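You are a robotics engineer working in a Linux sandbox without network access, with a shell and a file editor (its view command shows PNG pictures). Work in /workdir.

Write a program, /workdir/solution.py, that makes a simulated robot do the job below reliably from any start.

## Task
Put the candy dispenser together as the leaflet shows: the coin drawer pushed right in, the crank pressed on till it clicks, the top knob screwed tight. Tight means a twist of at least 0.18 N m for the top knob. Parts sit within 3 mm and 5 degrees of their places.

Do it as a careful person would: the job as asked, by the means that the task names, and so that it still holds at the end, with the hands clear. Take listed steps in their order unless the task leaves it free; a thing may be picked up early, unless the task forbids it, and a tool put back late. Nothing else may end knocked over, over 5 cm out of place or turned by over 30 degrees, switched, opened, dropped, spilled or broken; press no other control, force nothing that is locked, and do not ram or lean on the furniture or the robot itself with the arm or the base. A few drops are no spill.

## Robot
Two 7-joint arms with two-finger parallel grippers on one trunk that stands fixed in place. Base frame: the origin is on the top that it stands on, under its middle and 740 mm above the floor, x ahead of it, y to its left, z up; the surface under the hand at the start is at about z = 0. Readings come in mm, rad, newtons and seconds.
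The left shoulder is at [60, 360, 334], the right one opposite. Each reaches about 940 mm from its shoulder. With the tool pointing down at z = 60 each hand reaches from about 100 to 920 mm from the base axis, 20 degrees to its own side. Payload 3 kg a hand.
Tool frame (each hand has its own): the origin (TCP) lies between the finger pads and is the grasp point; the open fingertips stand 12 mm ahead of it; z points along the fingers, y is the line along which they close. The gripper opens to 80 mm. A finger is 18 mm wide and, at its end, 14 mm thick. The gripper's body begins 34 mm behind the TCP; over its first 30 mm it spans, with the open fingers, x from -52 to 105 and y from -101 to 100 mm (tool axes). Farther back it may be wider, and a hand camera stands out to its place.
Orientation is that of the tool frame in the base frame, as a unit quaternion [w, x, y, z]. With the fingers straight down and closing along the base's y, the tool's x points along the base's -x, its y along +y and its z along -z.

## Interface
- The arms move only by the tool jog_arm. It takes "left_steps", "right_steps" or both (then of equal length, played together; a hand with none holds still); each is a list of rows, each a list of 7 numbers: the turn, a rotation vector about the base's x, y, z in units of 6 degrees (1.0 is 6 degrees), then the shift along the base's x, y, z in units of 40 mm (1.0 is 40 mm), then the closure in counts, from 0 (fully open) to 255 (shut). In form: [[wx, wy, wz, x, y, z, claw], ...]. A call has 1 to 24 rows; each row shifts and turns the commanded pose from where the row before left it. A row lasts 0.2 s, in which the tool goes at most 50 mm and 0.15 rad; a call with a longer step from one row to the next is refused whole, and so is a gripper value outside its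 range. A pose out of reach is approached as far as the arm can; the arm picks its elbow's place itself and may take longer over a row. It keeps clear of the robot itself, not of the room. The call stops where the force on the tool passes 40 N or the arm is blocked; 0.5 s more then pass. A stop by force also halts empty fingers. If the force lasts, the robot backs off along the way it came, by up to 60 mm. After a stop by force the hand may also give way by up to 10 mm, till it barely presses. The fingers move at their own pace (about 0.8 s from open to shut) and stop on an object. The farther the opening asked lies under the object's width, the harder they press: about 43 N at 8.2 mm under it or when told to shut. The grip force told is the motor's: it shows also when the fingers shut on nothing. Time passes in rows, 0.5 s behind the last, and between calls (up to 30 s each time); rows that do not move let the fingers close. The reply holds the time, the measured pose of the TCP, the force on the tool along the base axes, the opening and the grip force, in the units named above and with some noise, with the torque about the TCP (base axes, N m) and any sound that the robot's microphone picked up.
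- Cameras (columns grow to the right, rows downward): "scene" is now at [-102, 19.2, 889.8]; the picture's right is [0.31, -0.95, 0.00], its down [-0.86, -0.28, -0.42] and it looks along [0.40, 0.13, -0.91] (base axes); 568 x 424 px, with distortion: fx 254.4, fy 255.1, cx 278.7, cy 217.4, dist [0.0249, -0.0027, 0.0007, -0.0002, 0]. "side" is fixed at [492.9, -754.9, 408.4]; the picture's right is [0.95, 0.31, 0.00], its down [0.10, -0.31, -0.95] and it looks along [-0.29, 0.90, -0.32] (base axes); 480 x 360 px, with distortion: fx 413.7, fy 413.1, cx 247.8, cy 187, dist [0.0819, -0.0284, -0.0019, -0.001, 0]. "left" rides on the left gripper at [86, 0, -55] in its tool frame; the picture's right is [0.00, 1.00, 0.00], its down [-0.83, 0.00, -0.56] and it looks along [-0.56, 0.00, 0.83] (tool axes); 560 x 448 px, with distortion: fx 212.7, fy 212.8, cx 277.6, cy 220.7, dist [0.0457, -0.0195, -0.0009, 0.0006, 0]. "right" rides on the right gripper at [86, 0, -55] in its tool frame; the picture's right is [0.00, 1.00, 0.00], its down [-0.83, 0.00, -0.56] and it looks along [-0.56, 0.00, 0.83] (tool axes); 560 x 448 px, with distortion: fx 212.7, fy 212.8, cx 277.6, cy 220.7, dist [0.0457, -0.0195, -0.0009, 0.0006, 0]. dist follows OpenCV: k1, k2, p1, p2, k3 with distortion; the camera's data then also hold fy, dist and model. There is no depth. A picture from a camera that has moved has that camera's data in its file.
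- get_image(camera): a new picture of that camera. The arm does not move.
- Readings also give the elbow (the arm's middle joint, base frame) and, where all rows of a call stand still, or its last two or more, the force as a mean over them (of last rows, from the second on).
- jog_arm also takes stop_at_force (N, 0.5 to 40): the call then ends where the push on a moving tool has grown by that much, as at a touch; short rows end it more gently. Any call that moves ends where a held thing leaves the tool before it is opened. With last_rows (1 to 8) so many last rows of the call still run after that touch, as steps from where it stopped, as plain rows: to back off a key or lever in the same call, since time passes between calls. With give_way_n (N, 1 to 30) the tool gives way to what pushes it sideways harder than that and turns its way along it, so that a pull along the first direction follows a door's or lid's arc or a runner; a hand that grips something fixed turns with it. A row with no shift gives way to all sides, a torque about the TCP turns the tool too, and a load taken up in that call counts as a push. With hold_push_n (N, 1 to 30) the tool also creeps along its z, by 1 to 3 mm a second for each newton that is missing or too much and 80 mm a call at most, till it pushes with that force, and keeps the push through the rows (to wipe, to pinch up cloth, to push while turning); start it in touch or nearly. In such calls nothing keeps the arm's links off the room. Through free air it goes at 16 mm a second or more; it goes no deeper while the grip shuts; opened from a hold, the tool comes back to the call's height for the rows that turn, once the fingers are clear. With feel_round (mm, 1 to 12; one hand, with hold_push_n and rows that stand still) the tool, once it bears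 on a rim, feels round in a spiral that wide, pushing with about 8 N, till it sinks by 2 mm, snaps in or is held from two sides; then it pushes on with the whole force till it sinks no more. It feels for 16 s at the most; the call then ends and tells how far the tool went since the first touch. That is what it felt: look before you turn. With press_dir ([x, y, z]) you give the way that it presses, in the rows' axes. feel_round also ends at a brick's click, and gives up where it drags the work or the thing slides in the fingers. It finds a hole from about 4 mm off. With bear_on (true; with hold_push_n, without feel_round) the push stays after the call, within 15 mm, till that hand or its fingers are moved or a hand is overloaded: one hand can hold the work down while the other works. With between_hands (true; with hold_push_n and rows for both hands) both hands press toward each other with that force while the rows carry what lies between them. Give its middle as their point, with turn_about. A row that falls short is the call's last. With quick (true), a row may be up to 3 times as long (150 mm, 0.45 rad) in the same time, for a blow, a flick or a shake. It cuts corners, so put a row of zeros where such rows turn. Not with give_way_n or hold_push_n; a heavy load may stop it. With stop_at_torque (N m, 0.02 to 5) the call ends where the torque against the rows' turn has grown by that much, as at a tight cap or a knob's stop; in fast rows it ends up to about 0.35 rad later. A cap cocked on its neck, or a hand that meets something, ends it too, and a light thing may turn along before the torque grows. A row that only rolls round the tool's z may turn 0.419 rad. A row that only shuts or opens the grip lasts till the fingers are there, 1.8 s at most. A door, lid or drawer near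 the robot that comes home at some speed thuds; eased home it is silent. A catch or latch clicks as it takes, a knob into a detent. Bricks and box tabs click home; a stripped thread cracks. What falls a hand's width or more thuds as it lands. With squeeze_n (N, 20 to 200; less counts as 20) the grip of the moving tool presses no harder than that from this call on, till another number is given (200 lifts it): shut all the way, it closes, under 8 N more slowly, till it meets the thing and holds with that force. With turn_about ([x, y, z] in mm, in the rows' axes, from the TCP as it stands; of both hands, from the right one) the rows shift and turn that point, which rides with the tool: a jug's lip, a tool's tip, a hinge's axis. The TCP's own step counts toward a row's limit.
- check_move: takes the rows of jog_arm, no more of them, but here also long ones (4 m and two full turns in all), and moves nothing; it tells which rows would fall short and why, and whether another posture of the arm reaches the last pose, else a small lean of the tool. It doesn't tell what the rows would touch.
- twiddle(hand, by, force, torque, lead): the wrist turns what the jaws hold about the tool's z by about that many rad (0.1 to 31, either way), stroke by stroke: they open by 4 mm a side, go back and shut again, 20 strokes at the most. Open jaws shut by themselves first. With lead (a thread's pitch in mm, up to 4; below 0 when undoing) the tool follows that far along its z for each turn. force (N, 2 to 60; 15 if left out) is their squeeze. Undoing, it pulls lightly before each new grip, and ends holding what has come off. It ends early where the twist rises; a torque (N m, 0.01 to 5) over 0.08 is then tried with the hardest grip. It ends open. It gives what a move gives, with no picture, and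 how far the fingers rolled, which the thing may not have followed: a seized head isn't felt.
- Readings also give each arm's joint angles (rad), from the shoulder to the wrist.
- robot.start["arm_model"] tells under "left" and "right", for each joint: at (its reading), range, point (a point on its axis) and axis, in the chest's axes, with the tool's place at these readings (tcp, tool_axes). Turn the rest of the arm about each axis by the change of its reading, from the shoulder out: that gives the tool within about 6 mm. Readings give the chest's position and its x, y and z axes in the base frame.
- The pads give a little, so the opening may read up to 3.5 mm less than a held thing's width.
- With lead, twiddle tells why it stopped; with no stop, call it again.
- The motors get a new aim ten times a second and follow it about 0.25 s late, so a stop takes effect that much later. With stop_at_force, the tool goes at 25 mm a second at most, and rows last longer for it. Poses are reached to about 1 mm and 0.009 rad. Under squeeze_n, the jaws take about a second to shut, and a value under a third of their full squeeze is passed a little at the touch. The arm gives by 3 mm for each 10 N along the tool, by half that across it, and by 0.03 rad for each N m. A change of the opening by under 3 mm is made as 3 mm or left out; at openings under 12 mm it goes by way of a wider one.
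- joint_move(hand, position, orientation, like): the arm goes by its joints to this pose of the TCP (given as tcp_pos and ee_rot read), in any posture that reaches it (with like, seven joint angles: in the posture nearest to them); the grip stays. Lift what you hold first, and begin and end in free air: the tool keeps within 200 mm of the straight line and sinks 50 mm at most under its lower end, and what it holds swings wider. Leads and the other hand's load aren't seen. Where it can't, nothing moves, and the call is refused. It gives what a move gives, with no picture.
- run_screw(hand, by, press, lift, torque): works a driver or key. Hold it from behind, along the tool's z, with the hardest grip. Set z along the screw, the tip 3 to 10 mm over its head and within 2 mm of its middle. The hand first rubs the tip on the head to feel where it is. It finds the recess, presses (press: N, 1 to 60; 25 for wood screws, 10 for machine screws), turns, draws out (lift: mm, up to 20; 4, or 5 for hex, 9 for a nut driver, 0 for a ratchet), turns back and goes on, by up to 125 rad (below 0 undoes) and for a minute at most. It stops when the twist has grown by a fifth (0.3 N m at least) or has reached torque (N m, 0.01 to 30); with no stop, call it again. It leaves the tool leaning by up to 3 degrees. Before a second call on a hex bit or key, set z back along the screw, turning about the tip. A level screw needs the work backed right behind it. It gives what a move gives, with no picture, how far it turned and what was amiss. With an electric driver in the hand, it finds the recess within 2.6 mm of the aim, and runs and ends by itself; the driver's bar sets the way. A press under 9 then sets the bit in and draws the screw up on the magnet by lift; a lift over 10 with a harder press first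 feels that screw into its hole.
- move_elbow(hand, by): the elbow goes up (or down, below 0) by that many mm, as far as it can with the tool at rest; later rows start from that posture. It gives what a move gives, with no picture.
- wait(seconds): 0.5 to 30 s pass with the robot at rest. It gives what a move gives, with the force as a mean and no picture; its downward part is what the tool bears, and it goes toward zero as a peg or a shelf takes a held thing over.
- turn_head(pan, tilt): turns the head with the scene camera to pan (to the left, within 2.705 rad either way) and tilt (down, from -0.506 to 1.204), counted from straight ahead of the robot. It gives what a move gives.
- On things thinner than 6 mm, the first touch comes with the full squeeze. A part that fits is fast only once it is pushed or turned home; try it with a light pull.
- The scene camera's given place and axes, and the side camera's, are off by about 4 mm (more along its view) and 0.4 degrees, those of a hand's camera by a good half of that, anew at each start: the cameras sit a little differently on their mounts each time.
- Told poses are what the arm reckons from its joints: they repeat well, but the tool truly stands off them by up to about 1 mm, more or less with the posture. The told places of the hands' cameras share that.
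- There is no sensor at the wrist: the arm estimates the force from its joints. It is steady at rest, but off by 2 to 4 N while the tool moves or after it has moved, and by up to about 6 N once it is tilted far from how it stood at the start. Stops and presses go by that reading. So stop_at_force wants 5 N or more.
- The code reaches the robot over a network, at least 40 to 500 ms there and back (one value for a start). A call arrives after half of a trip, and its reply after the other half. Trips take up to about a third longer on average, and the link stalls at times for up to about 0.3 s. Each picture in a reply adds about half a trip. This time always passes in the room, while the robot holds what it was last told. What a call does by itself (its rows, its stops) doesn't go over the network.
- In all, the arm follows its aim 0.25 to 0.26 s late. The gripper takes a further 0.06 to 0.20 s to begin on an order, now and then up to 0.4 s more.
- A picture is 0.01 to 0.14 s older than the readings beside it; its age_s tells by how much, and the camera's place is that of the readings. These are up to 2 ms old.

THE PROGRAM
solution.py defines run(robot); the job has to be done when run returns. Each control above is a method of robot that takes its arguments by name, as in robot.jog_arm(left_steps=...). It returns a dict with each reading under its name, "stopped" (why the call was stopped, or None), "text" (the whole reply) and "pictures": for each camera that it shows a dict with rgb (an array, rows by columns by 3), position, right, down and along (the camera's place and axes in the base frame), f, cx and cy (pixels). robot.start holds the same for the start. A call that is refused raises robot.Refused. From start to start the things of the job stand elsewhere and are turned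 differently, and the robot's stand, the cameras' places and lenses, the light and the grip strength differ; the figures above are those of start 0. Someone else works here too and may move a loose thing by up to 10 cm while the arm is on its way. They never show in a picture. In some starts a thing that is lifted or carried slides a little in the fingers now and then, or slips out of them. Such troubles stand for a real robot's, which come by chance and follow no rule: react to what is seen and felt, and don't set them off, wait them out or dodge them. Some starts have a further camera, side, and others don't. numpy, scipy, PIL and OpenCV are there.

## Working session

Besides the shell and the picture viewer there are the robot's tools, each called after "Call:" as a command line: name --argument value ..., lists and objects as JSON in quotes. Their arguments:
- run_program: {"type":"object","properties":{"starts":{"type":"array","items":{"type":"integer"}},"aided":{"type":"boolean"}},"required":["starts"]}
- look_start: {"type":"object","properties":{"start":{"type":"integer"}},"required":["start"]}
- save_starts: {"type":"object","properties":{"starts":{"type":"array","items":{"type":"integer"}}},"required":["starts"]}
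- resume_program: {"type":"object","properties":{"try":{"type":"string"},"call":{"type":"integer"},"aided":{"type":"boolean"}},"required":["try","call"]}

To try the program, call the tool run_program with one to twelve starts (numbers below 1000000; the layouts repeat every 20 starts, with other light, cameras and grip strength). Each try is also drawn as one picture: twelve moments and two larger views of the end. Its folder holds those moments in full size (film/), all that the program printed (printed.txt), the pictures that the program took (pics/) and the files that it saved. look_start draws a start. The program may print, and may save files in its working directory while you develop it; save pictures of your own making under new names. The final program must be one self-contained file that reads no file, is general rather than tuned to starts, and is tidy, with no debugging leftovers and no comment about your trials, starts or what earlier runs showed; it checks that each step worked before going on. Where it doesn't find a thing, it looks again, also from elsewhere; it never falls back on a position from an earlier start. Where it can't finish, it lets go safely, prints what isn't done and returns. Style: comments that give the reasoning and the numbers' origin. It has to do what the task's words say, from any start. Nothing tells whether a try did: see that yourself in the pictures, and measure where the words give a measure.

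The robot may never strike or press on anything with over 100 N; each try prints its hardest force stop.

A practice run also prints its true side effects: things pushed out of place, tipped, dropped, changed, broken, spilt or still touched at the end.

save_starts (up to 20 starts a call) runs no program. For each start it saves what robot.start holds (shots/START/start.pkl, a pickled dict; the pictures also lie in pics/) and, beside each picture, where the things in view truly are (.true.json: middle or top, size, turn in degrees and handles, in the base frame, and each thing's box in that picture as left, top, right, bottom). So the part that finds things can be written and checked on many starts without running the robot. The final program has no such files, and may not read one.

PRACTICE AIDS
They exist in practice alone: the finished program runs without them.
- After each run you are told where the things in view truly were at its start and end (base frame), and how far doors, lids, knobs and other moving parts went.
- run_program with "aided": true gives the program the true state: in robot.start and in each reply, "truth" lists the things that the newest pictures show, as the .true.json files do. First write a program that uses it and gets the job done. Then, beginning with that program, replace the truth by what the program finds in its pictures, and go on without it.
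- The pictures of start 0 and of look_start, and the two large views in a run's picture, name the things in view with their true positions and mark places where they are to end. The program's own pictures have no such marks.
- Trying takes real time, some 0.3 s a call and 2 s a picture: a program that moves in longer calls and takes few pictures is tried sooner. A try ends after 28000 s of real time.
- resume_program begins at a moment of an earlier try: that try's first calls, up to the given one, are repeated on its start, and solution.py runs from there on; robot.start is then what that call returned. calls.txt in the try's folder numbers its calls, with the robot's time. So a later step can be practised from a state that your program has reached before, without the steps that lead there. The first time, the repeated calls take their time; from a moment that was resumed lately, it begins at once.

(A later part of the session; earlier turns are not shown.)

```bash
cd /workdir && cat src/10_basics.py src/30_arms.py src/50_rig.py src/70_grips.py
```

```text
import copy
import itertools
import math

import cv2
import numpy as np
from scipy.spatial.transform import Rotation

# Lengths are in mm, angles in rad, forces in N. A pose is a 4 x 4 matrix.

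DEG = math.pi / 180
UP = np.array([0.0, 0.0, 1.0])
HANDS = ("left", "right")


class Trouble(Exception):
    """A step did not work. The caller tries again, or gives up safely."""


def turn(vector):
    return Rotation.from_rotvec(vector).as_matrix()


def turn_vector(matrix):
    return Rotation.from_matrix(matrix).as_rotvec()


def spin(angle):
    """The turn about z."""
    return turn([0.0, 0.0, angle])


def pose(position=(0.0, 0.0, 0.0), rotation=None):
    result = np.eye(4)
    result[:3, 3] = position
    if rotation is not None:
        result[:3, :3] = rotation
    return result


def inverse(frame):
    return pose(-frame[:3, :3].T @ frame[:3, 3], frame[:3, :3].T)


def carry(frame, points):
    """Points given in `frame`, expressed in the frame that `frame` is given in."""
    return np.asarray(points, float) @ frame[:3, :3].T + frame[:3, 3]


def shifted(frame, shift):
    """The same orientation, moved by `shift` along the outer axes."""
    return pose(frame[:3, 3] + shift, frame[:3, :3])


def nudged(frame, change):
    """Moved by change[:3] and turned by change[3:], both along its own axes."""
    return frame @ pose(change[:3], turn(change[3:]))


def between(start, end, share):
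    """A pose on the straight way from `start` to `end`."""
    swing = turn_vector(end[:3, :3] @ start[:3, :3].T)
    return pose(start[:3, 3] + share * (end[:3, 3] - start[:3, 3]), turn(share * swing) @ start[:3, :3])


def apart(first, second):
    """The distance and the angle between two poses."""
    return (float(np.linalg.norm(first[:3, 3] - second[:3, 3])),
            float(np.linalg.norm(turn_vector(first[:3, :3].T @ second[:3, :3]))))


def unit(vectors):
    vectors = np.asarray(vectors, float)
    return vectors / np.maximum(np.linalg.norm(vectors, axis=-1, keepdims=True), 1e-9)


def level(angle):
    """The level unit vector with that bearing."""
    return np.array([math.cos(angle), math.sin(angle), 0.0])


def bearing(vector):
    return math.atan2(vector[1], vector[0])


def wrap(angle, period=2 * math.pi):
    return (angle + period / 2) % period - period / 2


def tilt_of(frame):
    """How far the frame's z leans from upright."""
    return math.acos(max(-1.0, min(1.0, frame[2, 2])))


def tool_pose(position, heading, lean=0.0):
    """A tool pose with the camera's side towards `heading` and the jaws closing level.

    With lean 0 the fingers point down. A positive lean swings them towards the
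    camera's side, which raises the camera till it looks down on them from above;
    a negative one lowers the camera till it looks at them from behind.
    """
    return pose(position, spin(heading) @ turn([0.0, -lean, 0.0]) @ np.diag([1.0, -1.0, -1.0]))


# ---------------------------------------------------------------------------
# The arms' geometry and the room that they have
# ---------------------------------------------------------------------------

class Chain:
    """An arm's joints. Every method takes many postures at once."""

    # Balls that cover the links, measured in pictures of the arm: the joint at whose
    # point they are anchored, their offsets along the axes of two joints, their radius.
    LINKS = (
        [(1, 1, side, 2, 0, 60) for side in (-72, 0, 72)]                  # shoulder
        + [(1, 2, out, 2, 0, 60) for out in (100, 190, 280)]               # upper arm
        + [(3, 3, side, 2, 0, 60) for side in (-55, 55)]                   # elbow
        + [(5, 4, -back, 5, 0, 60) for back in (380, 300, 220)]            # forearm
        + [(5, 4, -back, 5, side, size) for back, size in ((140, 42), (70, 46), (0, 54)) for side in (-72, 0, 72)]
        + [(6, 6, -back, 5, 0, 52) for back in (75, 120)])                 # wrist
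    SHOULDER, UPPER, WRIST = slice(0, 3), slice(0, 11), slice(17, None)
    SIZES = np.array([link[-1] for link in LINKS], float)

    def __init__(self, start, hand):
        model = start["arm_model"][hand]
        chest = pose(start["chest position"], np.array(start["chest axes"], float).T)
        self.rest = np.array(model["at"], float)
        self.low, self.high = np.array(model["range"], float).T
        self.points = carry(chest, model["point"])
        self.axes = unit(np.array(model["axis"], float) @ chest[:3, :3].T)
        self.tool = chest @ pose(model["tcp"], Rotation.from_matrix(np.array(model["tool_axes"]).T).as_matrix())
        self.sense = np.sign(self.axes[0, 2])   # the two arms count their rolling joints in opposite senses
        self.cross = np.array([[[0, -z, y], [z, 0, -x], [-y, x, 0]] for x, y, z in self.axes])

    def frames(self, joints):
        """The tool's poses, and a point and the direction of each joint's axis."""
        change = np.atleast_2d(joints) - self.rest
        count = len(change)
        rotation, shift = np.broadcast_to(np.eye(3), (count, 3, 3)), np.zeros((count, 3))
        points, axes = np.empty((count, 7, 3)), np.empty((count, 7, 3))
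        for j, cross in enumerate(self.cross):
            points[:, j], axes[:, j] = rotation @ self.points[j] + shift, rotation @ self.axes[j]
            angle = change[:, j, None, None]
            rotation = rotation @ (np.eye(3) + np.sin(angle) * cross + (1 - np.cos(angle)) * (cross @ cross))
            shift = points[:, j] - rotation @ self.points[j]
        tools = np.zeros((count, 4, 4))
        tools[:, :3, :3], tools[:, :3, 3] = rotation @ self.tool[:3, :3], rotation @ self.tool[:3, 3] + shift
        tools[:, 3, 3] = 1.0
        return tools, points, axes

    def solve(self, goals, joints, rounds, ease=0.0):
        """Joints that reach the goals with the least motion, as jog_arm finds them.

        Also gives what is left of the way and how freely the tool can move there.
        With `ease`, the spare freedom is used to keep the joints off their limits.
        """
        lever = 300.0   # mm that count as much as a radian
        for step in range(rounds + 1):
            tools, points, axes = self.frames(joints)
            swing = goals[..., :3, :3] @ tools[:, :3, :3].transpose(0, 2, 1)
            sine = (swing - swing.transpose(0, 2, 1))[:, [2, 0, 1], [1, 2, 0]] / 2
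            angle = np.arctan2(np.linalg.norm(sine, axis=1), (np.trace(swing, axis1=1, axis2=2) - 1) / 2)
            error = np.concatenate([(goals[..., :3, 3] - tools[:, :3, 3]) / lever,
                                    angle[:, None] * unit(sine + 1e-8)], 1)
            size = np.linalg.norm(error, axis=1)
            columns = np.concatenate([np.cross(axes, tools[:, None, :3, 3] - points) / lever, axes], 2)
            square = columns.transpose(0, 2, 1) @ columns
            if step == rounds:
                return joints, size, np.sqrt(np.maximum(np.linalg.eigvalsh(square)[:, 0], 0.0))
            share = (2 * joints - self.low - self.high) / (self.high - self.low)
            drift = -ease * share ** 3 * (step < rounds - 4)
            error = error * np.minimum(1.0, 0.5 / np.maximum(size, 1e-9))[:, None] - (drift[:, None] @ columns)[:, 0]
            move = (columns @ np.linalg.solve(square + 1e-3 * np.eye(6), error[..., None]))[..., 0]
            joints = np.clip(joints + move + drift, self.low, self.high)

    def balls(self, joints):
        _, points, axes = self.frames(joints)
        axes[:, ::2] *= self.sense
        return np.stack([points[:, anchor] + first * axes[:, i] + second * axes[:, j]
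                         for anchor, i, first, j, second, _ in self.LINKS], 1)

    def seeds(self, position):
        """Postures to start a search from: the elbow up or to either side, the wrist every way."""
        towards = self.sense * bearing(position - self.points[1])
        return np.clip([[towards + elbow, 0.4, -elbow, 2.0, roll, bend, twist]
                        for elbow in (-0.9, 0.0, 0.9)
                        for roll, bend in ((0.0, 1.0), (1.6, 1.3), (-1.6, 1.3))
                        for twist in (-2.4, 0.8)], self.low, self.high)


def hand_balls(gap):
    """Balls that cover the hand (rows of x, y, z, radius in the tool frame); the first six are the fingers."""
    return np.array(
        [(0, side * (gap / 2 + y), z, 10) for y, z in ((7, 2), (14, -12), (19, -27)) for side in (-1, 1)]
        + [(0, y, -52, 24) for y in np.linspace(-84, 84, 7)] + [(0, y, -80, 33) for y in np.linspace(-70, 70, 5)]
        + [(-40, -8, -56, 17), (-40, 8, -56, 17), (-38, 0, -84, 22)]      # the plate on its back
        + [(90, -9, -64, 21), (90, 9, -64, 21), (58, 0, -82, 24)]         # the camera on its bracket
        + [(0, 0, -135, 48), (58, 0, -142, 34), (-58, 0, -142, 34)], float)


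def block(frame, half=(0.0, 0.0), radius=0.0, top=0.0, middle=(0.0, 0.0)):
    """An upright box with rounded corners that stands on the table: a row for `room_left`."""
    x, y, _ = carry(frame, [*middle, 0.0])
    return x, y, bearing(frame[:3, 0]), *half, radius, top


def past_corner(first, second):
    """The distance from a square corner, given those from its two faces; below 0 within it."""
    return np.hypot(np.maximum(first, 0.0), np.maximum(second, 0.0)) + np.minimum(np.maximum(first, second), 0.0)


def room_left(centres, radii, blocks, enough=80.0):
    """The least distance from any of the balls (last axis but one) to any of the blocks, unless that is ample."""
    least = np.full(centres.shape[:-1], 1e3)
    xs, ys, lowest = centres[..., 0].copy(), centres[..., 1].copy(), centres[..., 2] - radii
    for x, y, angle, half_x, half_y, radius, top in blocks:
        reach = enough + np.max(radii) + radius + math.hypot(half_x, half_y)
        near = np.nonzero((lowest < top + 60.0) & (np.abs(xs - x) < reach) & (np.abs(ys - y) < reach))
        cos, sin, east, north = math.cos(angle), math.sin(angle), xs[near] - x, ys[near] - y
        beside = past_corner(np.abs(cos * east + sin * north) - half_x, np.abs(cos * north - sin * east) - half_y)
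        least[near] = np.minimum(least[near], past_corner(beside - radius, centres[..., 2][near] - top))
    return (least - radii).min(-1)


def ball_gap(centres, radii, others, other_radii):
    """The least distance between two sets of balls."""
    square = ((centres ** 2).sum(-1)[..., :, None] + (others ** 2).sum(-1)[..., None, :]
              - 2 * centres @ np.swapaxes(others, -1, -2))
    return (np.sqrt(np.maximum(square, 0.0)) - radii[:, None] - other_radii).min((-1, -2))


def robot_blocks(chains):
    """The camera mast (foot, plate and the pole that leans back) and the arms' feet and columns."""
    origin = pose()
    blocks = [block(origin, radius=60, top=50), block(origin, (100, 35), 2, 112, (-25, 0))]
    blocks += [block(origin, radius=32, top=z, middle=(25 - 0.21 * z, 0)) for z in (250, 400, 550, 700, 950)]
    for chain in chains:
        foot = pose(chain.points[0])
        blocks += [block(foot, radius=57, top=330), block(foot, (55, 75), 20, 60, (-80, 0))]
        blocks += [block(foot, (30, 0), radius, top, (-30, 0)) for radius, top in ((72, 45), (66, 90), (60, 140))]
    return blocks


def shunned_balls(chains):
    """What the robot keeps its hands out of round the arms' feet, as check_move tells it to about 2 mm."""
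    feet = [chain.points[0] for chain in chains]
    offsets = ((5, 6, 67, 97), (5, 6, 119, 93), (0, 0, 225, 86), (-79, -6, 71, 93))
    balls = np.array([(foot[0] + ahead, foot[1] - inward * np.sign(foot[1]), z, radius)
                      for foot in feet for ahead, inward, z, radius in offsets])
    return balls[:, :3], balls[:, 3]


def behind_blocks(points, eye, blocks):
    """Which of the points any of the blocks holds or hides from `eye`."""
    hidden = np.zeros(len(points), bool)
    for x, y, angle, half_x, half_y, radius, top in blocks:
        to_block = inverse(pose([x, y, 0.0], spin(angle)))
        local, source = carry(to_block, points), carry(to_block, eye)
        if half_x or half_y:
            corner = np.array([half_x + radius, half_y + radius, top])
            hidden |= behind_box(local, source, -corner, corner)
        else:
            hidden |= behind_drum(local, source, radius, 0.0, top)
    return hidden


class Rig:
    """The robot, and what it knows of the table."""

    def __init__(self, robot):
        self.robot, self.reply = robot, robot.start
        self.arms = [Arm(self, hand) for hand in HANDS]
        self.fixed = robot_blocks([arm.chain for arm in self.arms])
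        self.shunned = shunned_balls([arm.chain for arm in self.arms])
        self.table = None   # the corners of its top
        self.places = {}    # the poses of the base, the leaflet and the loose parts
        self.built = []     # the parts that have been put on the base
        self.missing = {}   # things that must be found anew, should a step fail, and where to look first
        self.ruled_out = []   # the places at which a close look did not show what is being sought
        self.sounds = ""
        self.setbacks = 0   # in the present step
        self.random = np.random.default_rng(0)

    def call(self, name, **arguments):
        self.reply = getattr(self.robot, name)(**arguments)
        self.sounds += " ".join(line for line in self.reply["text"].splitlines() if line.startswith("heard"))
        for arm in self.arms:
            told = f"{arm.name} hand): the held thing left" in self.reply["text"]
            if arm.holds and (told or arm.gap < arm.width / 2):
                self.missing[arm.holds], arm.holds = arm.tool[:3, 3], None
                raise Trouble("it slipped out of the fingers")

    def clicked(self):
        return "snap" in self.sounds or "click" in self.sounds

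    def picture(self, camera):
        return self.robot.get_image(camera=camera)["pictures"][camera]

    def on_table(self, points, margin):
        return depth_within(self.table, points) > margin

    def base_blocks(self, frame):
        blocks = [block(frame, (48, 48), 9, 100), block(frame, radius=54, top=135), block(frame, radius=7, top=270),
                  block(frame, (12, 30), 2, 95, (74, 0))]   # the drawer's handle and the crank
        if "globe" in self.built:
            blocks += [block(frame, radius=62, top=205), block(frame, radius=47, top=245),
                       block(frame, radius=15, top=285)]
        return blocks

    def blocks_of(self, name):
        frame = self.places[name]
        if name == "base":
            return self.base_blocks(frame)
        if name == "leaflet":   # 420 x 193 x 265 mm; its face leans back from its front edge
            steps = (0, 16, 32, 53, 106, 159, 212, 265)
            return [block(frame, (210, 96.5 - 0.264 * low), 0, high, (0, 0.264 * low))
                    for low, high in zip(steps, steps[1:])]
        balls = load_balls(name, frame)
        middle = (balls[:, :2].min(0) + balls[:, :2].max(0)) / 2
        radius = (np.linalg.norm(balls[:, :2] - middle, axis=1) + balls[:, 3]).max()
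        return [block(pose([*middle, 0.0]), radius=radius, top=(balls[:, 2] + balls[:, 3]).max())]

    def blocks(self, near=()):
        """What stands on the table, but for the things in `near`. Tall things not yet found may be anywhere."""
        rows = [row for name in self.places if name not in near for row in self.blocks_of(name)]
        if "base" not in self.places or "leaflet" not in self.places:
            rows.append(block(pose([430.0, 0.0, 0.0]), (290, 750), 0, 270))
        return rows

    def plans(self, ways, arms=None, **options):
        """Plans for either arm, the best first. The other arm is taken to get out of the way as far as it can."""
        found = []
        for arm in arms or self.arms:
            shoulder = arm.other.chain.points[1]
            for plan in arm.plans(ways, other=(shoulder[None], np.array([75.0])), **options):
                centres, radii = arm.balls(plan.path)
                near = np.linalg.norm(centres - shoulder, axis=1) < radii + 230.0
                room = arm.other.room_from(arm.other.parkings, centres[near], radii[near]).max() if near.any() else 99.0
                plan.cost += max(45.0 - room, 0.0) ** 2 / 200.0
                found += [plan] * bool(room > 17.0)
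        return sorted(found, key=lambda plan: plan.cost)

    def make_room(self, arm, path):
        """Get the other arm out of the way of these postures; tells whether it is."""
        other, swept = arm.other, arm.balls(path)
        if other.room_from(other.joints[None], *swept)[0] < 60.0 and other.aloft:
            rooms = other.room_from(other.parkings, *swept)
            for k in np.argsort(5 * np.abs(other.parkings - other.joints).max(1) - np.minimum(rooms, 60.0))[:3]:
                if rooms[k] > 15.0 and other.travel(other.parkings[k]):
                    break
        return other.room_from(other.joints[None], *swept)[0] > 15.0

    def bring(self, arm, goal):
        """Bring an arm to a posture, if need be after the other has made room for its swing."""
        swing = arm.joints + np.linspace(0.0, 1.0, 12)[:, None] * (goal - arm.joints)
        return arm.travel(goal) or (self.make_room(arm, swing) and arm.travel(goal))

    def begin(self, plans):
        """Bring an arm to the beginning of the best of the plans that can be carried out.

        After a setback the choice is shaken up, so that the same thing is not tried over and over.
        """
        plans = sorted(plans, key=lambda plan: plan.cost + 0.7 * self.setbacks * self.random.random())
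        for plan in itertools.islice((plan for plan in plans if not plan.arm.is_barred(plan.path)), 10):
            arm = plan.arm
            if self.make_room(arm, plan.path) and self.bring(arm, plan.path[0]) and arm.can_follow(plan.way):
                return plan
            log("barred", plan.arm.name, plan.way[-1][:3, 3], plan.path[0], dump=plan)  #DBG
            arm.barred.append(plan.path[-1])
        raise Trouble("no arm can get there")

    def park(self, arm):
        return any(arm.travel(arm.parkings[k]) for k in np.argsort(np.abs(arm.parkings - arm.joints).max(1))[:3])


# ---------------------------------------------------------------------------
# How each part is held, and the way that it takes to its seat
# ---------------------------------------------------------------------------

HOVER = 65.0   # mm over a grip from which the hand's camera has the whole part in view
ROD_OPENING = 44.0
THREADED = ("wheel", "guard", "dome", "knob")   # these have a hub, whose bore leaves the rod 0.3 mm a side
LEANS = (-33 * DEG, 53 * DEG)   # beyond these, the camera or the hand's back meets the table
NECK_OUT_OF_REACH = 100 * DEG   # the tilt from which the globe overhangs its neck


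class Grip:
    """The tool's pose in the part's frame, the opening to come with, and the width between the pads."""

    def __init__(self, tool, opening, width, cost=0.0):
        self.tool, self.opening, self.width, self.cost = tool, opening, width, cost


def over(point, floor, heading, lean):
    """A tool pose above `point` whose fingers' lowest corner (9 x 12.3 mm from the TCP) is at height `floor`."""
    return tool_pose([*point, floor + 12.3 * math.cos(lean) + 9.0 * abs(math.sin(lean))], heading, lean)


def crank_grips(frame):
    """Across the ends of its bar, so that the pads line it up. The leans are those that it has on the pin."""
    grips, middle = [], carry(frame, 21.3 * AHEAD)
    for twin in PARTS["crank"].twins:
        for lean in (33, 41, 60):
            tool = frame @ twin @ tool_pose([0.0, 0.0, 0.0], math.pi, lean * DEG)
            if tool[2, 2] < 0.0 and LEANS[0] < math.asin(tool[2, 0]) < LEANS[1]:
                tool = over(middle[:2], max(middle[2] - 11.0, 1.2), bearing(tool[:3, 0]), math.asin(tool[2, 0]))
                grips.append(Grip(inverse(frame) @ tool, 70.0, 46.0))
    return grips


def round_grips(name, leans):
    """Rings are taken by their wall: they are wider than the jaws open, and the gasket would squash."""
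    radius, floor, opening, width = {
        "wheel": (0.0, 10.5, 50.0, 22.0), "guard": (0.0, 4.0, 50.0, 22.0), "gasket": (44.5, 1.2, 32.0, 7.0),
        "globe": (0.0, 99.4, 80.0, 66.0), "ring": (37.6, 4.0, 30.0, 6.0), "dome": (0.0, 16.5, 56.0, 27.0),
        "knob": (0.0, 8.0, 56.0, 27.0)}[name]
    headings = (-90, 90) if radius else range(0, 120, 15) if name in ("wheel", "guard") else (0,)
    # The globe's neck is only 6 mm high, and a leaning finger touches it with a corner.
    grips = [Grip(over((radius, 0.0), floor, heading * DEG, lean * DEG), opening, width,
                  abs(lean) / 12.0 * (name == "globe")) for heading in headings for lean in leans]
    if len(leans) > 1 and name in THREADED:
        # Close to an obstacle, a hub can be had with more lean, a little higher up, by the pads' lowest corners.
        grips += [Grip(over(-short * level(heading * DEG)[:2], max(floor, least), heading * DEG, lean * DEG),
                       opening, width, 1.5)
                  for heading in headings for lean, short, least in ((-38, 0.0, 12.5), (57, 5.0, 8.5))]
    return grips


def seating_grips(name, frame):
    """The grips with which the part, lying at `frame`, can be brought to its seat.

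    The rod is longer than the fingers. With a lean of over 45 degrees it passes between the
    hand's body and its camera, so whatever has to go far down the rod is held that way.
    """
    if name == "drawer":
        return [Grip(over((19.0, 0.0), 1.8, math.pi, 45 * DEG), 44.0, 15.0)]
    if name == "crank":
        return crank_grips(frame)
    return round_grips(name, (47,) if name in ("wheel", "guard", "gasket") else (0,))


def finger_height(tool, opening):
    """How high the lowest corner of the open fingers is."""
    return tool[2, 3] - np.abs(tool[2, :3]) @ [9.0, opening / 2 + 14.0, 12.3]


def pinches(frame, leans, point, axis, opening, width, cost):
    """Grips along `axis` on that point of a small part, raised as far as the fingers need to clear the table."""
    axis, grips = frame[:3, :3] @ axis, []
    if abs(axis[2]) < 0.3:   # the pads will line it up
        axis = unit(axis * [1.0, 1.0, 0.0])
    for side, lean in itertools.product((-1, 1), leans):
        down = unit(axis[2] * axis - UP)
        upright = np.column_stack([side * np.cross(axis, down), side * axis, down])
        tool = pose(carry(frame, point), upright @ turn(lean * DEG * ASIDE))
        rise = max(1.2 - finger_height(tool, opening), 3.0)
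        if rise < 10.0 and abs(axis[2]) < 0.7:
            grips.append(Grip(inverse(frame) @ shifted(tool, rise * UP), opening, width, cost))
    return grips


def turning_grips(name):
    """Grips that can turn over a part that lies upside down, leaning as far as the table allows.

    The drawer is taken by its handle and the dome by its 6 mm high lip. The discs are 1 mm narrower
    than the jaws open, and are pushed into line as the fingers come in aslant past their sides.
    """
    points, floor, opening, width = dict(
        drawer=([(17.0, 0.0)], -10.5, 44.0, 15.0), dome=([(0.0, -44.4), (0.0, 44.4)], -4.8, 24.0, 3.5),
    ).get(name, ([(3.0, 0.0)], -10.0, 80.0, 79.0))
    return [Grip(UPSIDE_DOWN @ over(point, floor, heading * DEG, lean * DEG), opening, width)
            for point in points for heading, lean in ((0, -35), (180, 58))]


def fetching_grips(name, frame, leans):
    """The grips that are good enough to move the part to another place on the table."""
    if is_overturned(name, frame):
        return turning_grips(name)
    if name == "drawer":   # by its handle, without leaning over its front plate; across its tray; or by its back wall
        holds = [((17.0, 0.0), 1.8, 0, 44.0, 15.0), ((-20.0, 0.0), 3.0, 0, 80.0, 58.0),
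                 ((-53.0, 0.0), 6.0, 90, 24.0, 3.0)]
        return [Grip(over(point, floor, (heading + side) * DEG, lean * DEG), opening, width, cost=0.4 * k)
                for k, (point, floor, heading, opening, width) in enumerate(holds)
                for side in (0, 180) for lean in leans if k > 0 or lean * math.cos(side * DEG) < 16]
    if name == "crank":    # by the ends of its bar, across one of them, or by its hub
        holds = [(21.3 * AHEAD, ASIDE, 70.0, 46.0, 0.0), (7.0 * AHEAD, UP, 36.0, 18.0, 0.8)]
        holds += [((21.3, side * 19.0, 0.0), axis, 34.0, 13.0, 0.4) for side in (-1, 1) for axis in (AHEAD, UP)]
        return [grip for hold in holds for grip in pinches(frame, leans, *hold)]
    if name == "knob" and is_askew(name, frame):
        return pinches(frame, leans, 16.3 * UP, ASIDE, 50.0, 27.0, 0.0)
    if name == "globe" and is_askew(name, frame):
        # By its neck, which alone can stand it up, or by the 7 mm high wall of its foot.
        by_foot = [Grip(UPSIDE_DOWN @ over((38.3, 0.0), -6.0, side * 90 * DEG, lean * DEG),
                        26.0, 5.0, 6.0 + abs(lean) / 40.0) for side in (-1, 1) for lean in leans]
        return by_foot + round_grips(name, leans) * (tilt_of(frame) < NECK_OUT_OF_REACH)
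    return round_grips(name, leans)


def resting(frame):
    """The same height and tilt, but at the origin, with the y axis (which is level) along y."""
    return pose(frame[2, 3] * UP, spin(math.pi / 2 - bearing(frame[:3, 1])) @ frame[:3, :3])


# How high over its seat a part is let go: where the rod would reach the hand, or a finger the base.
LET_GO = {"wheel": 72.0, "guard": 56.0, "gasket": 2.5, "globe": 0.0, "ring": 3.0, "dome": 0.0, "knob": 0.0}


def route(name):
    """The part's poses in the base's frame, from where it waits while the base is measured to where it is let go."""
    seat = PARTS[name].seat
    if name == "drawer":   # it passes the crank's pin by 8 mm; the hand's back would meet the base on the last 22 mm
        return [shifted(seat, [76.0, 0.0, 35.0]), shifted(seat, [76.0, 0.0, -seat[2, 3]]),
                shifted(seat, 60.0 * AHEAD), shifted(seat, 22.0 * AHEAD)]
    if name == "crank":
        return [shifted(seat, 50.0 * AHEAD), shifted(seat, 16.0 * AHEAD), seat]
    return [shifted(seat, (ROD_TOP + 20.0 - seat[2, 3]) * UP), shifted(seat, LET_GO[name] * UP)]


def pick_ways(name, frame, held):
    """Straight down to a grip or, for a leaning hand, also along its fingers, under what overhangs."""
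    tool, load = frame @ inverse(held), load_balls(name, held)
    hover, back = shifted(tool, HOVER * UP), tool @ pose(-170.0 * UP)
    straight = [overhead(hover, load), overhead(hover, load), hover, tool]
    slanting = [overhead(back, load), back, tool @ pose(-HOVER * UP), tool]
    # On any other way, a finger would hook the globe by its opening, or catch a flat part by its edge.
    if is_askew(name, frame) and (name == "globe" or name in TURNED_OVER and tool[2, 2] > -0.85):
        return [slanting]
    return [straight, slanting] if tool[2, 2] > -0.95 else [straight]


def lookouts(tool, base):
    """Two poses beside `tool` from which the camera sees the rod past the load, from ways 90 degrees apart."""
    camera = tool @ MOUNT
    ahead = level(bearing(camera[:3, 2]))
    shift = (base[:3, 3] - camera[:3, 3]) * [1.0, 1.0, 0.0] - 50.0 * ahead
    return [shifted(tool, shift + side * 52.0 * np.cross(UP, ahead)) for side in (-1, 1)]


def rod_tools(base, leans):
    """Tool poses on the rod. At this height its end stays 12 mm short of the hand's body."""
    return [tool_pose(carry(base, 246.0 * UP), heading * DEG, lean * DEG)
            for heading in range(0, 360, 30) for lean in leans]


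def pushing_tool(base, out):
    """The pose at which the shut fingertips touch the drawer's handle while it is `out` mm short of home."""
    return base @ shifted(PARTS["drawer"].seat, (22.6 + out) * AHEAD) @ seating_grips("drawer", None)[0].tool


def seat_way(name, base, twin, held):
    """The tool's way when it holds the part at `held` and sets it turned by `twin`."""
    tools = [base @ stop @ twin @ inverse(held) for stop in route(name)]
    load = load_balls(name, held)
    if name in ("drawer", "crank"):   # the drawer hides the base from above, unless it is tipped aside
        lookout = tools[0] @ pose(rotation=turn(-32 * DEG * ASIDE * (name == "drawer")))
        return [overhead(lookout, load), overhead(tools[0], load), *tools]
    tools = lookouts(tools[0], base) + tools
    return [overhead(tools[0], load), *tools]
```

```bash
cd /workdir && cat src/75_plans.py src/77_station.py src/80_steps.py
```

```text
# ---------------------------------------------------------------------------
# Choosing the arm, the grip and, where need be, a better place for a part
# ---------------------------------------------------------------------------

def grouped(grips):
    """The grips that come with the same opening, so that they can be planned together."""
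    return [[grip for grip in grips if grip.opening == opening] for opening in {grip.opening for grip in grips}]


def pick_plans(rig, name, frame, grips, arms=None, sunk=0.0):
    """Plans that come down on the part at `frame`, the best first. Each tells its grip.

    To lay a part down, the fingers may be `sunk` mm too low: it then drops by that much.
    """
    twins = [pose()] if name == "crank" else PARTS[name].twins
    if name in THREADED and is_overturned(name, frame):   # a grip on the rim is as good anywhere
        twins = spins(24)
    found = []
    for group in grouped(grips):
        offers = [(way, grip) for grip in group for twin in twins
                  for way in pick_ways(name, frame @ twin, inverse(grip.tool))
                  if finger_height(way[-1], grip.opening) > -sunk]
        for plan in rig.plans([way for way, _ in offers], arms, gap=group[0].opening, load=NO_LOAD,
                              blocks=rig.blocks((name,))):
            plan.grip = offers[plan.index][1]
            plan.cost += plan.grip.cost + max(-finger_height(plan.way[-1], plan.grip.opening), 0.0)
            found.append(plan)
    return sorted(found, key=lambda plan: plan.cost)


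def grasping_plans(rig, name, enough=0.0):
    """Plans that get hold of the part in any way. Further leans are tried till one costs less than `enough`."""
    frame, found = rig.places[name], []
    for leans in ((0,), (-27, -14, 15, 30, 42, 51), (-32, -21, -7, 7, 22, 36, 46)):
        found += pick_plans(rig, name, frame, fetching_grips(name, frame, leans))
        if found and min(plan.cost for plan in found) < (enough if len(leans) == 1 else 4.0):
            break
    return sorted(found, key=lambda plan: plan.cost)


def holding_plans(rig, work, base):
    """Plans for the other arm to take the rod while the arm of `work` is on the last stretch of its way."""
    worker = work.arm.balls(work.path[-3:])
    ways = [[overhead(tool @ pose(-60.0 * UP)), tool @ pose(-60.0 * UP), tool]
            for tool in rod_tools(base, (-25, 0, 30))]
    return work.arm.other.plans(ways, ROD_OPENING, NO_LOAD, rig.blocks(("base", "crank")), worker,
                                rig.base_blocks(base))


def seat_plans(rig, name, base, held, width, arms=None):
    """Plans that bring the part, held at `held`, to its seat. Each tells how the part is turned there."""
    twins = PARTS[name].twins
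    found = rig.plans([seat_way(name, base, twin, held) for twin in twins], arms, gap=width + 16.0,
                      load=load_balls(name, held), blocks=rig.blocks((name, "base")), tall=rig.base_blocks(base))
    for plan in found:
        plan.twin = twins[plan.index]
    if name == "crank":
        found = [plan for arm in rig.arms for plan in [plan for plan in found if plan.arm is arm][:3]]
        for plan in found:
            plan.cost += min((hold.cost for hold in holding_plans(rig, plan, base)), default=math.inf)
        found = sorted((plan for plan in found if plan.cost < math.inf), key=lambda plan: plan.cost)
    return found


def seating_costs(rig, name, frame, base):
    """What it costs to seat the part, for each pair of an arm and a grip that can do it."""
    costs = {}
    for grip in seating_grips(name, frame):
        for plan in seat_plans(rig, name, base, inverse(grip.tool), grip.width)[::-1]:
            costs[plan.arm, grip] = plan.cost
    return costs


def direct_plans(rig, name, frame, costs):
    """Plans that pick the part up at `frame` such that it can be seated without a change of grip."""
    found = []
    for arm in rig.arms:
        for plan in pick_plans(rig, name, frame, [grip for user, grip in costs if user is arm], [arm]):
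            plan.cost += costs[arm, plan.grip]
            found.append(plan)
    return sorted(found, key=lambda plan: plan.cost)


def forecourt(base):
    """The room that the hand and the wrist need before the base's front."""
    return block(base, (150, 150), 0, 30.0, (210, 0))


def free_spots(rig, name, near, base, reserved=()):
    """Places with room round them, within easy reach, not far off and well within the table's edge, the best first."""
    spots = np.array([(x, y, 0.0) for x in range(170, 620, 30) for y in range(-540, 541, 30)])
    spots = spots[rig.on_table(spots, 90.0)]
    blocks = rig.blocks((name,)) + rig.fixed + list(reserved) + [forecourt(base)] * ("crank" not in rig.built)
    size = np.max(np.linalg.norm(PARTS[name].balls[:, :2], axis=1) + PARTS[name].balls[:, 3])
    for_part = room_left(spots[:, None] + 5 * UP, np.array([size]), blocks)
    for_hand = room_left(spots[:, None] + 90 * UP, np.zeros(1), blocks, enough=190.0)
    reach = np.min([np.linalg.norm((spots - arm.chain.points[1])[:, :2], axis=1) for arm in rig.arms], 0)
    merit = (np.minimum(for_part, 50.0) + 0.6 * np.minimum(for_hand, 190.0) - 0.5 * np.maximum(400.0 - reach, 0.0)
             + 0.3 * np.minimum(depth_within(rig.table, spots), 220.0)
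             - 0.08 * np.linalg.norm(spots[:, :2] - near[:2], axis=1))
    chosen = []
    for k in np.argsort(-merit):
        if for_part[k] > 18.0 and all(np.linalg.norm(spots[k] - spot) > 65.0 for spot in chosen):
            chosen.append(spots[k])
    return chosen[:14]


def turns_on_table(name, frame, spot):
    """The poses in which the part can be laid down at that spot: as it lies now but turned, or else more upright.

    The hand can turn a thing by some 80 degrees between two places on the table. So the globe and the knob go from
    their tops to their sides first; and the small parts, let go 4 mm up and leaning a little, settle by themselves.
    A flat part can be turned further and stood on its edge: from under 77 degrees, it falls on its underside.
    """
    headings = np.arange(6) * 60 * DEG
    if not is_askew(name, frame):
        return [shifted(twin @ resting(frame), spot) for twin in spins(12 if name in ("drawer", "crank") else 1)]
    if is_overturned(name, frame):
        rise = (14.0 if name in ("wheel", "guard") else 4.0) * UP   # what the hand needs to clear the table
        return [shifted(grounded(name, spot, spin(heading) @ turn(-71 * DEG * ASIDE)), rise) for heading in headings]
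    if name == "globe":
        return [pose(spot)] + [tipped_globe(spot, heading, tilt * DEG) for heading in headings for tilt in (63, 84)]
    if name == "knob":
        slant = turn((105 if tilt_of(frame) > 135 * DEG else 18) * DEG * ASIDE)
        return [shifted(grounded(name, spot, spin(heading) @ slant), 4.0 * UP) for heading in headings]
    if name == "crank":
        rest = shifted(PATTERNS[name][0].rest, 4.0 * UP)
        return [pose(spot, spin(heading)) @ rest @ twin for heading in headings for twin in PARTS[name].twins]
    return turns_on_table(name, pose(), spot)


def fetch_plans(rig, name, base, reserved):
    """Plans that pick the part up to lay it where a direct plan works, or at least better. Each tells that pose."""
    frame, picks, askew = rig.places[name], {}, is_askew(name, rig.places[name])
    costs = seating_costs(rig, name, PATTERNS[name][0].rest if askew else frame, base)
    for plan in grasping_plans(rig, name) if costs or askew else []:
        picks.setdefault((plan.arm, plan.grip), plan)
    picks = [plan for arm in rig.arms
             for plan in [plan for plan in picks.values() if plan.arm is arm][:12 if askew else 4]]
    found = []
    for tried, spot in enumerate(free_spots(rig, name, frame[:3, 3], base, reserved) if picks else []):
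        for goal in turns_on_table(name, frame, spot):
            if name == "globe" and is_askew(name, goal):   # from there it has yet to be stood up by its neck
                onward = [6.0 + tilt_of(goal) + plan.cost
                          for plan in pick_plans(rig, name, goal, round_grips(name, (42,)))]
            elif is_askew(name, goal) or not costs:   # it is only being righted
                onward = [0.0]
            else:
                onward = [plan.cost for plan in direct_plans(rig, name, goal, costs)]
            for pick in picks if onward else []:
                for plan in pick_plans(rig, name, goal, [pick.grip], [pick.arm], 4.0)[:1]:
                    option = Plan(pick.arm, pick.index, pick.way, pick.path, pick.cost + plan.cost + onward[0])
                    option.grip, option.goal = pick.grip, goal
                    found.append(option)
        enough = min(pick.cost for pick in picks) + 1.0 + 0.7 * tried
        if found and (tried > 4 or min(plan.cost for plan in found) < enough):
            break
    return sorted(found, key=lambda plan: plan.cost)


# ---------------------------------------------------------------------------
# Where the base is worked on
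# ---------------------------------------------------------------------------

BASE_RADIUS = 80.0   # to its corners
BASE_LIFT = 8.0      # it is carried so low that a slip does no harm


class Station:
    """A pose for the base, and the parts that must be moved out of the way first."""

    def __init__(self, frame, hindering, cost):
        self.frame, self.hindering, self.cost = frame, hindering, cost

    def reserved(self, rig):
        """The room that the base needs there and on its way."""
        way = [between(rig.places["base"], self.frame, share) for share in np.linspace(0.0, 1.0, 8)]
        return [block(frame, radius=BASE_RADIUS + 10.0, top=30.0) for frame in way] + rig.base_blocks(self.frame)


def picking_cost(rig, name):
    """What it costs to get hold of the part at all. Mostly an upright hand will do."""
    return min((plan.cost for plan in grasping_plans(rig, name, enough=1.5)), default=math.inf)


def working_cost(rig, base, hindering=()):
    """How awkward the work is with the base at that pose; infinite if some of it cannot be done."""
    present, cost = rig.places, 0.0
    rig.places = {name: frame for name, frame in present.items() if name not in hindering} | {"base": base}
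    try:
        # The gasket goes deepest down the rod and the globe is the bulkiest: where they can be seated, all can.
        for name in ("drawer", "crank", "gasket", "globe"):
            if name in present and cost < math.inf:
                cost += min(seating_costs(rig, name, present[name], base).values(), default=math.inf)
        for name, frame in rig.places.items():
            if name in PARTS and apart(frame, base)[0] < 230.0 and cost < math.inf:
                cost += 0.3 * picking_cost(rig, name)
    finally:
        rig.places = present
    return cost


def stations(rig):
    """Stations at which a hand can get before the base's front, the most promising first."""
    present = rig.places["base"][:3, 3]
    spots = np.array([present] + [(x, y, 0.0) for x in range(210, 600, 25) for y in range(-500, 501, 25)])
    spots = spots[rig.on_table(spots, 130.0) & (np.linalg.norm(spots - present, axis=1) < 420.0)]
    ways = present + np.linspace(0.0, 1.0, 16)[:, None] * (spots[:, None] - present)
    frames = np.array([[shifted(twin, spot) for twin in spins(24)] for spot in spots])
    held = inverse(seating_grips("drawer", None)[0].tool)
    tools, load = frames @ route("drawer")[1] @ inverse(held), load_balls("drawer", held)

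    def in_the_way(blocks, of_hand=True):
        room = room_left(ways[:, :, None], np.array([BASE_RADIUS]), blocks)
        # The base may stand close to a thing where it is, so long as it moves away from it.
        blocked = (room < np.minimum(room[:, :1] - 1.0, 10.0)).any(1) | (room[:, -1] < 15.0)
        return blocked[:, None] | (of_hand & (rig.arms[0].hand_room(tools, 32.0, load, blocks) < 8.0))

    fixed = rig.blocks(("base", *PARTS))
    costs = np.where(in_the_way(fixed + rig.fixed) | ~rig.on_table(tools[..., :3, 3], 20.0), math.inf,
                     np.linalg.norm(spots - present, axis=1)[:, None] / 200.0)
    hinders = {name: in_the_way(rig.blocks_of(name), name != "drawer") for name in rig.places if name in PARTS}
    for name, hindered in hinders.items():   # the globe is best left alone: it is bulky, and rolls
        costs[hindered] += (6.0 if name == "globe" else 2.0) + 0.3 * picking_cost(rig, name)
    order = [k for k in zip(*np.unravel_index(np.argsort(costs, None), costs.shape)) if costs[k] < math.inf]
    found = {}
    for first in range(0, len(order), 300):
        batch = order[first:first + 300]
        if len(found) > 60 and costs[batch[0]] > sorted(found.values())[30]:
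            break
        for plan in rig.plans([[tools[k]] for k in batch], gap=32.0, load=load, blocks=fixed):
            found.setdefault(batch[plan.index], costs[batch[plan.index]] + 3.0 * plan.cost)
    return [Station(frames[k], [name for name in hinders if hinders[name][k]], costs[k])
            for k in sorted(found, key=found.get)]


def carrying_plans(rig, goal):
    """Plans that take the base by its rod and set it down at `goal`."""
    present, ways = rig.places["base"], []
    for tool in rod_tools(present, (0,)):
        end = goal @ inverse(present) @ tool
        ways.append([overhead(tool), tool, shifted(tool, BASE_LIFT * UP), shifted(end, BASE_LIFT * UP),
                     end, overhead(end)])
    return rig.plans(ways, gap=ROD_OPENING, load=NO_LOAD, blocks=rig.blocks(("base",)))


def best_station(rig, content):
    """The best station; None if the work costs less than `content` where the base is, or nothing is better."""
    least, best, tried = working_cost(rig, rig.places["base"]), None, []
    log("here", least)  #DBG
    for station in stations(rig) if least > content else []:
        if any(np.all(np.less(apart(station.frame, other), (40.0, 0.3))) for other in tried):
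            continue
        tried.append(station.frame)
        plans = carrying_plans(rig, station.frame)
        cost = station.cost + plans[0].cost + working_cost(rig, station.frame, station.hindering) if plans else math.inf
        log("station", station.frame[:2, 3], round(bearing(station.frame[:3, 0]) / DEG), station.hindering, round(station.cost, 1), round(cost, 1))  #DBG
        if cost + 1.0 < least:
            least, best = cost + 1.0, station
        if least < 5.0 + 0.6 * len(tried):
            break
    if least == math.inf:
        raise Trouble("there is no place for the base at which the hands can work")
    return best


# ---------------------------------------------------------------------------
# Taking a part, laying it down, and moving the base
# ---------------------------------------------------------------------------

def measure_held(arm, view):
    """Where the part sits in the hand. Between flat pads it can slide along them and turn about their line."""
    edges, held, to_part = PARTS[arm.holds].raised_edges, arm.held, inverse(arm.held)

    def shape(eye, up):
        return edges(carry(to_part, eye), to_part[:3, :3] @ up).placed(held)

    spread = [1.5, 0.3, 1.5, 0.01, 0.03, 0.01]
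    found = fit([view], shape, view.tool, spread, reach=(4, 2.5, 1.5, 1.5))
    starts = [(x, 0.0, z, 0.0, 0.0, 0.0) for x, z in ((4, 0), (-4, 0), (0, 4), (0, -3), (0, 8))]
    starts += [(0.0, 0.0, 0.0, 0.0, swing, 0.0) for swing in (0.15, -0.15, 0.35, -0.35)]
    slid = max((fit([view], shape, nudged(view.tool, np.array(start)), 3 * np.array(spread)) for start in starts),
               key=lambda other: other.support)
    log("in hand", arm.holds, arm.gap, *[(round(f.support, 2), f.count, (inverse(view.tool) @ f.frame)[:3, 3], turn_vector((inverse(view.tool) @ f.frame)[:3, :3]) / DEG) for f in (found, slid)], at=(arm.holds, view.tool @ held))  #DBG
    if slid.support > found.support + (0.3 if arm.holds == "crank" else 0.15):   # its chrome shows few true edges
        found = slid
    frame = found.frame @ held
    if arm.holds in ("wheel", "guard"):   # a round hub can also roll between them
        frame = fit([view], edges, frame, [0.3, 0.3, 0.3, 0.0, 0.0, 0.2], reach=(9, 6, 4, 2.5, 1.5, 1.5)).frame
    return inverse(view.tool) @ frame


def check_grip(arm, view):
    """Follow a small slide of the part in the fingers; after a large one, its way must be planned anew."""
    held, arm.held = arm.held, measure_held(arm, view)
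    if any(np.greater(apart(held, arm.held), (6.0, 0.1))):
        raise Trouble("it slid in the fingers")


def come_down(arm, tool, back=UP):
    """Go on to a pose against the way `back`, the last stretch by feel; gives how far short of it something was met."""
    arm.advance(shifted(tool, 26.0 * unit(back)), pace=1.5 * SLOW, rest=1)
    arm.way_back.insert(0, arm.tool)
    short = arm.creep(tool, force=8.0, pace=2.5)
    if not short and not arm.holds and apart(arm.tool, tool)[0] > 0.7:
        arm.settle(tool)
    return short


def shut_on(rig, arm, name, grip, tool):
    """Shut the jaws on a part for which `tool` is the exact pose.

    They line it up between them, so the hand's small error counts only along the pads.
    """
    error = inverse(arm.tool) @ tool
    arm.held = pose(error[:3, 3] * [1.0, 0.0, 1.0], turn(turn_vector(error[:3, :3]) * ASIDE)) @ inverse(grip.tool)
    if not arm.seize(name, grip.width):
        arm.grip(grip.opening)   # as they came, so that nothing stays wedged between them
        raise Trouble("the jaws did not shut on it")
    del rig.places[name], rig.missing[name]


def look_closely(rig, arm, name):
    """The part's pose as seen from just before the grip. One that lies askew has just been measured from all round."""
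    if is_askew(name, rig.places[name]):
        return rig.places[name]
    view = arm.look()
    found = measure_lying(name, [view], rig.places[name])
    log("lying", name, found.support, found.count, at=(name, found.frame))  #DBG
    # Dark edges in shadow show badly, so the pattern has a say too; but it cannot tell whether the globe stands.
    if found.support < 0.35 and (name == "globe" and not rig.setbacks or not check_place(rig, view, name)):
        raise Trouble("it is not where it was")
    return found.frame


def take(rig, name, plans):
    """Pick the part up by the best of the plans, after a close look. Gives that plan."""
    rig.missing[name] = middle_of(name, rig.places[name])
    plan = rig.begin(plans)
    arm, (top, above, hover, tool) = plan.arm, plan.way
    log("take", name, arm.name, "lean", round(math.asin(tool[2, 0]) / DEG), "cost", plan.cost)  #DBG
    arm.set_gap(plan.grip.opening)
    arm.follow(top, rest=2)
    check_place(rig, arm.look(), name)
    arm.advance(above)
    arm.advance(hover, rest=2)
    frame = look_closely(rig, arm, name)
    back, tool = (hover - tool)[:3, 3], frame @ inverse(rig.places[name]) @ tool
    rig.places[name] = arm.came_from = frame
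    if come_down(arm, tool, back) > 1.0:
        raise Trouble("a finger met something on the way down")
    shut_on(rig, arm, name, plan.grip, tool)
    arm.back_off()
    return plan


def lay_down(rig, arm, goals):
    """Lay what the hand holds on the table, at the first of these poses that it can get to."""
    name, grip = arm.holds, Grip(inverse(arm.held), min(arm.gap + 20.0, 80.0), arm.gap)
    offers = (pick_plans(rig, name, goal, [grip], [arm], 10.0) for goal in goals)
    _, above, hover, tool = rig.begin(next(filter(None, offers), [])).way
    arm.advance(above)
    arm.advance(hover)
    rolls = is_askew(name, arm.came_from)   # so it must not be dragged, and has to be found anew
    if come_down(arm, shifted(tool, 0.5 * UP), UP if rolls else (hover - tool)[:3, 3]) > 14.0:
        raise Trouble("something lies where it was to be laid down")
    rig.places[name] = tool @ arm.held
    log("laid", name, round(tilt_of(rig.places[name]) / DEG), "lean", round(math.asin(tool[2, 0]) / DEG), "short", apart(arm.tool, tool)[0], at=(name, rig.places[name]))  #DBG
    if rolls:
        rig.missing[name] = middle_of(name, rig.places.pop(name))
        del arm.way_back[0]   # the way out leads along the fingers
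    arm.release()
    arm.back_off()


def put_back(rig, arm):
    """Lay what the hand holds where it came from, or else on any free spot."""
    name, frame = arm.holds, arm.came_from
    spots = free_spots(rig, name, frame[:3, 3], rig.places["base"])
    goals = [goal for spot in spots for goal in turns_on_table(name, frame, spot)]
    lay_down(rig, arm, [frame] * (rig.setbacks < 3 and not is_askew(name, frame)) + goals)


def move_part(rig, name, base, reserved=()):
    """Lay the part where it can be picked up with a grip that seats it. Neighbours that hem it in go first."""
    frame = rig.places[name]
    distances = {other: apart(rig.places[other], frame)[0] for other in rig.places if other in PARTS and other != name}
    neighbours = sorted((other for other in distances if distances[other] < 200.0), key=distances.get)
    plans = fetch_plans(rig, name, base, reserved)
    while neighbours and not plans:
        other = neighbours.pop(0)
        aside = fetch_plans(rig, other, base, [*reserved, block(frame, radius=150.0, top=30.0)])
        if aside:
            plan = take(rig, other, aside)
            lay_down(rig, plan.arm, [plan.goal])
            plans = fetch_plans(rig, name, base, reserved)
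    plan = take(rig, name, plans)
    lay_down(rig, plan.arm, [plan.goal])


def pick_up(rig, name):
    """Take the part with a grip that can seat it. Gives the arm."""
    for _ in range(3):
        costs = seating_costs(rig, name, rig.places[name], rig.places["base"])
        plans = direct_plans(rig, name, rig.places[name], costs)
        if plans:
            return take(rig, name, plans).arm
        if costs:
            move_part(rig, name, rig.places["base"])
        else:
            place_base(rig)
    raise Trouble("no grip on it would bring it to its seat")


def carry_base(rig, goal):
    """Take the base by its rod and set it down at `goal`."""
    plan = rig.begin(carrying_plans(rig, goal))
    arm, (top, tool, lifted, arrived, end, _), planned = plan.arm, plan.way, rig.places["base"]
    arm.set_gap(ROD_OPENING)
    arm.follow(top, rest=2)
    shift = (measure_base(rig, [arm.look()]) - planned)[:3, 3]
    rig.missing["base"] = planned[:3, 3]
    come_down(arm, shifted(tool, shift))
    if not arm.seize("base", 6.0):
        raise Trouble("the jaws did not shut on the base's rod")
    arm.way_back, rig.missing["base"] = [], goal[:3, 3]
    arm.settle(shifted(lifted, shift), pace=SLOW / 2)   # the arm gives under its weight
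    arm.follow(arrived, pace=1.5 * SLOW, rest=1)
    arm.follow(end, pace=CREEP)
    rig.places["base"] = goal
    arm.release()
    arm.back_off()
    find_again(rig, "base")   # it may have turned in the grip


def place_base(rig):
    """See that the base stands where the hands can get at its front and over its rod."""
    for content in (5.0, 9.0, 14.0):
        station = best_station(rig, content)
        if station is None:
            return
        for name in station.hindering:
            move_part(rig, name, station.frame, station.reserved(rig))
        if any(np.greater(apart(station.frame, rig.places["base"]), (10.0, 0.1))):
            carry_base(rig, station.frame)
```

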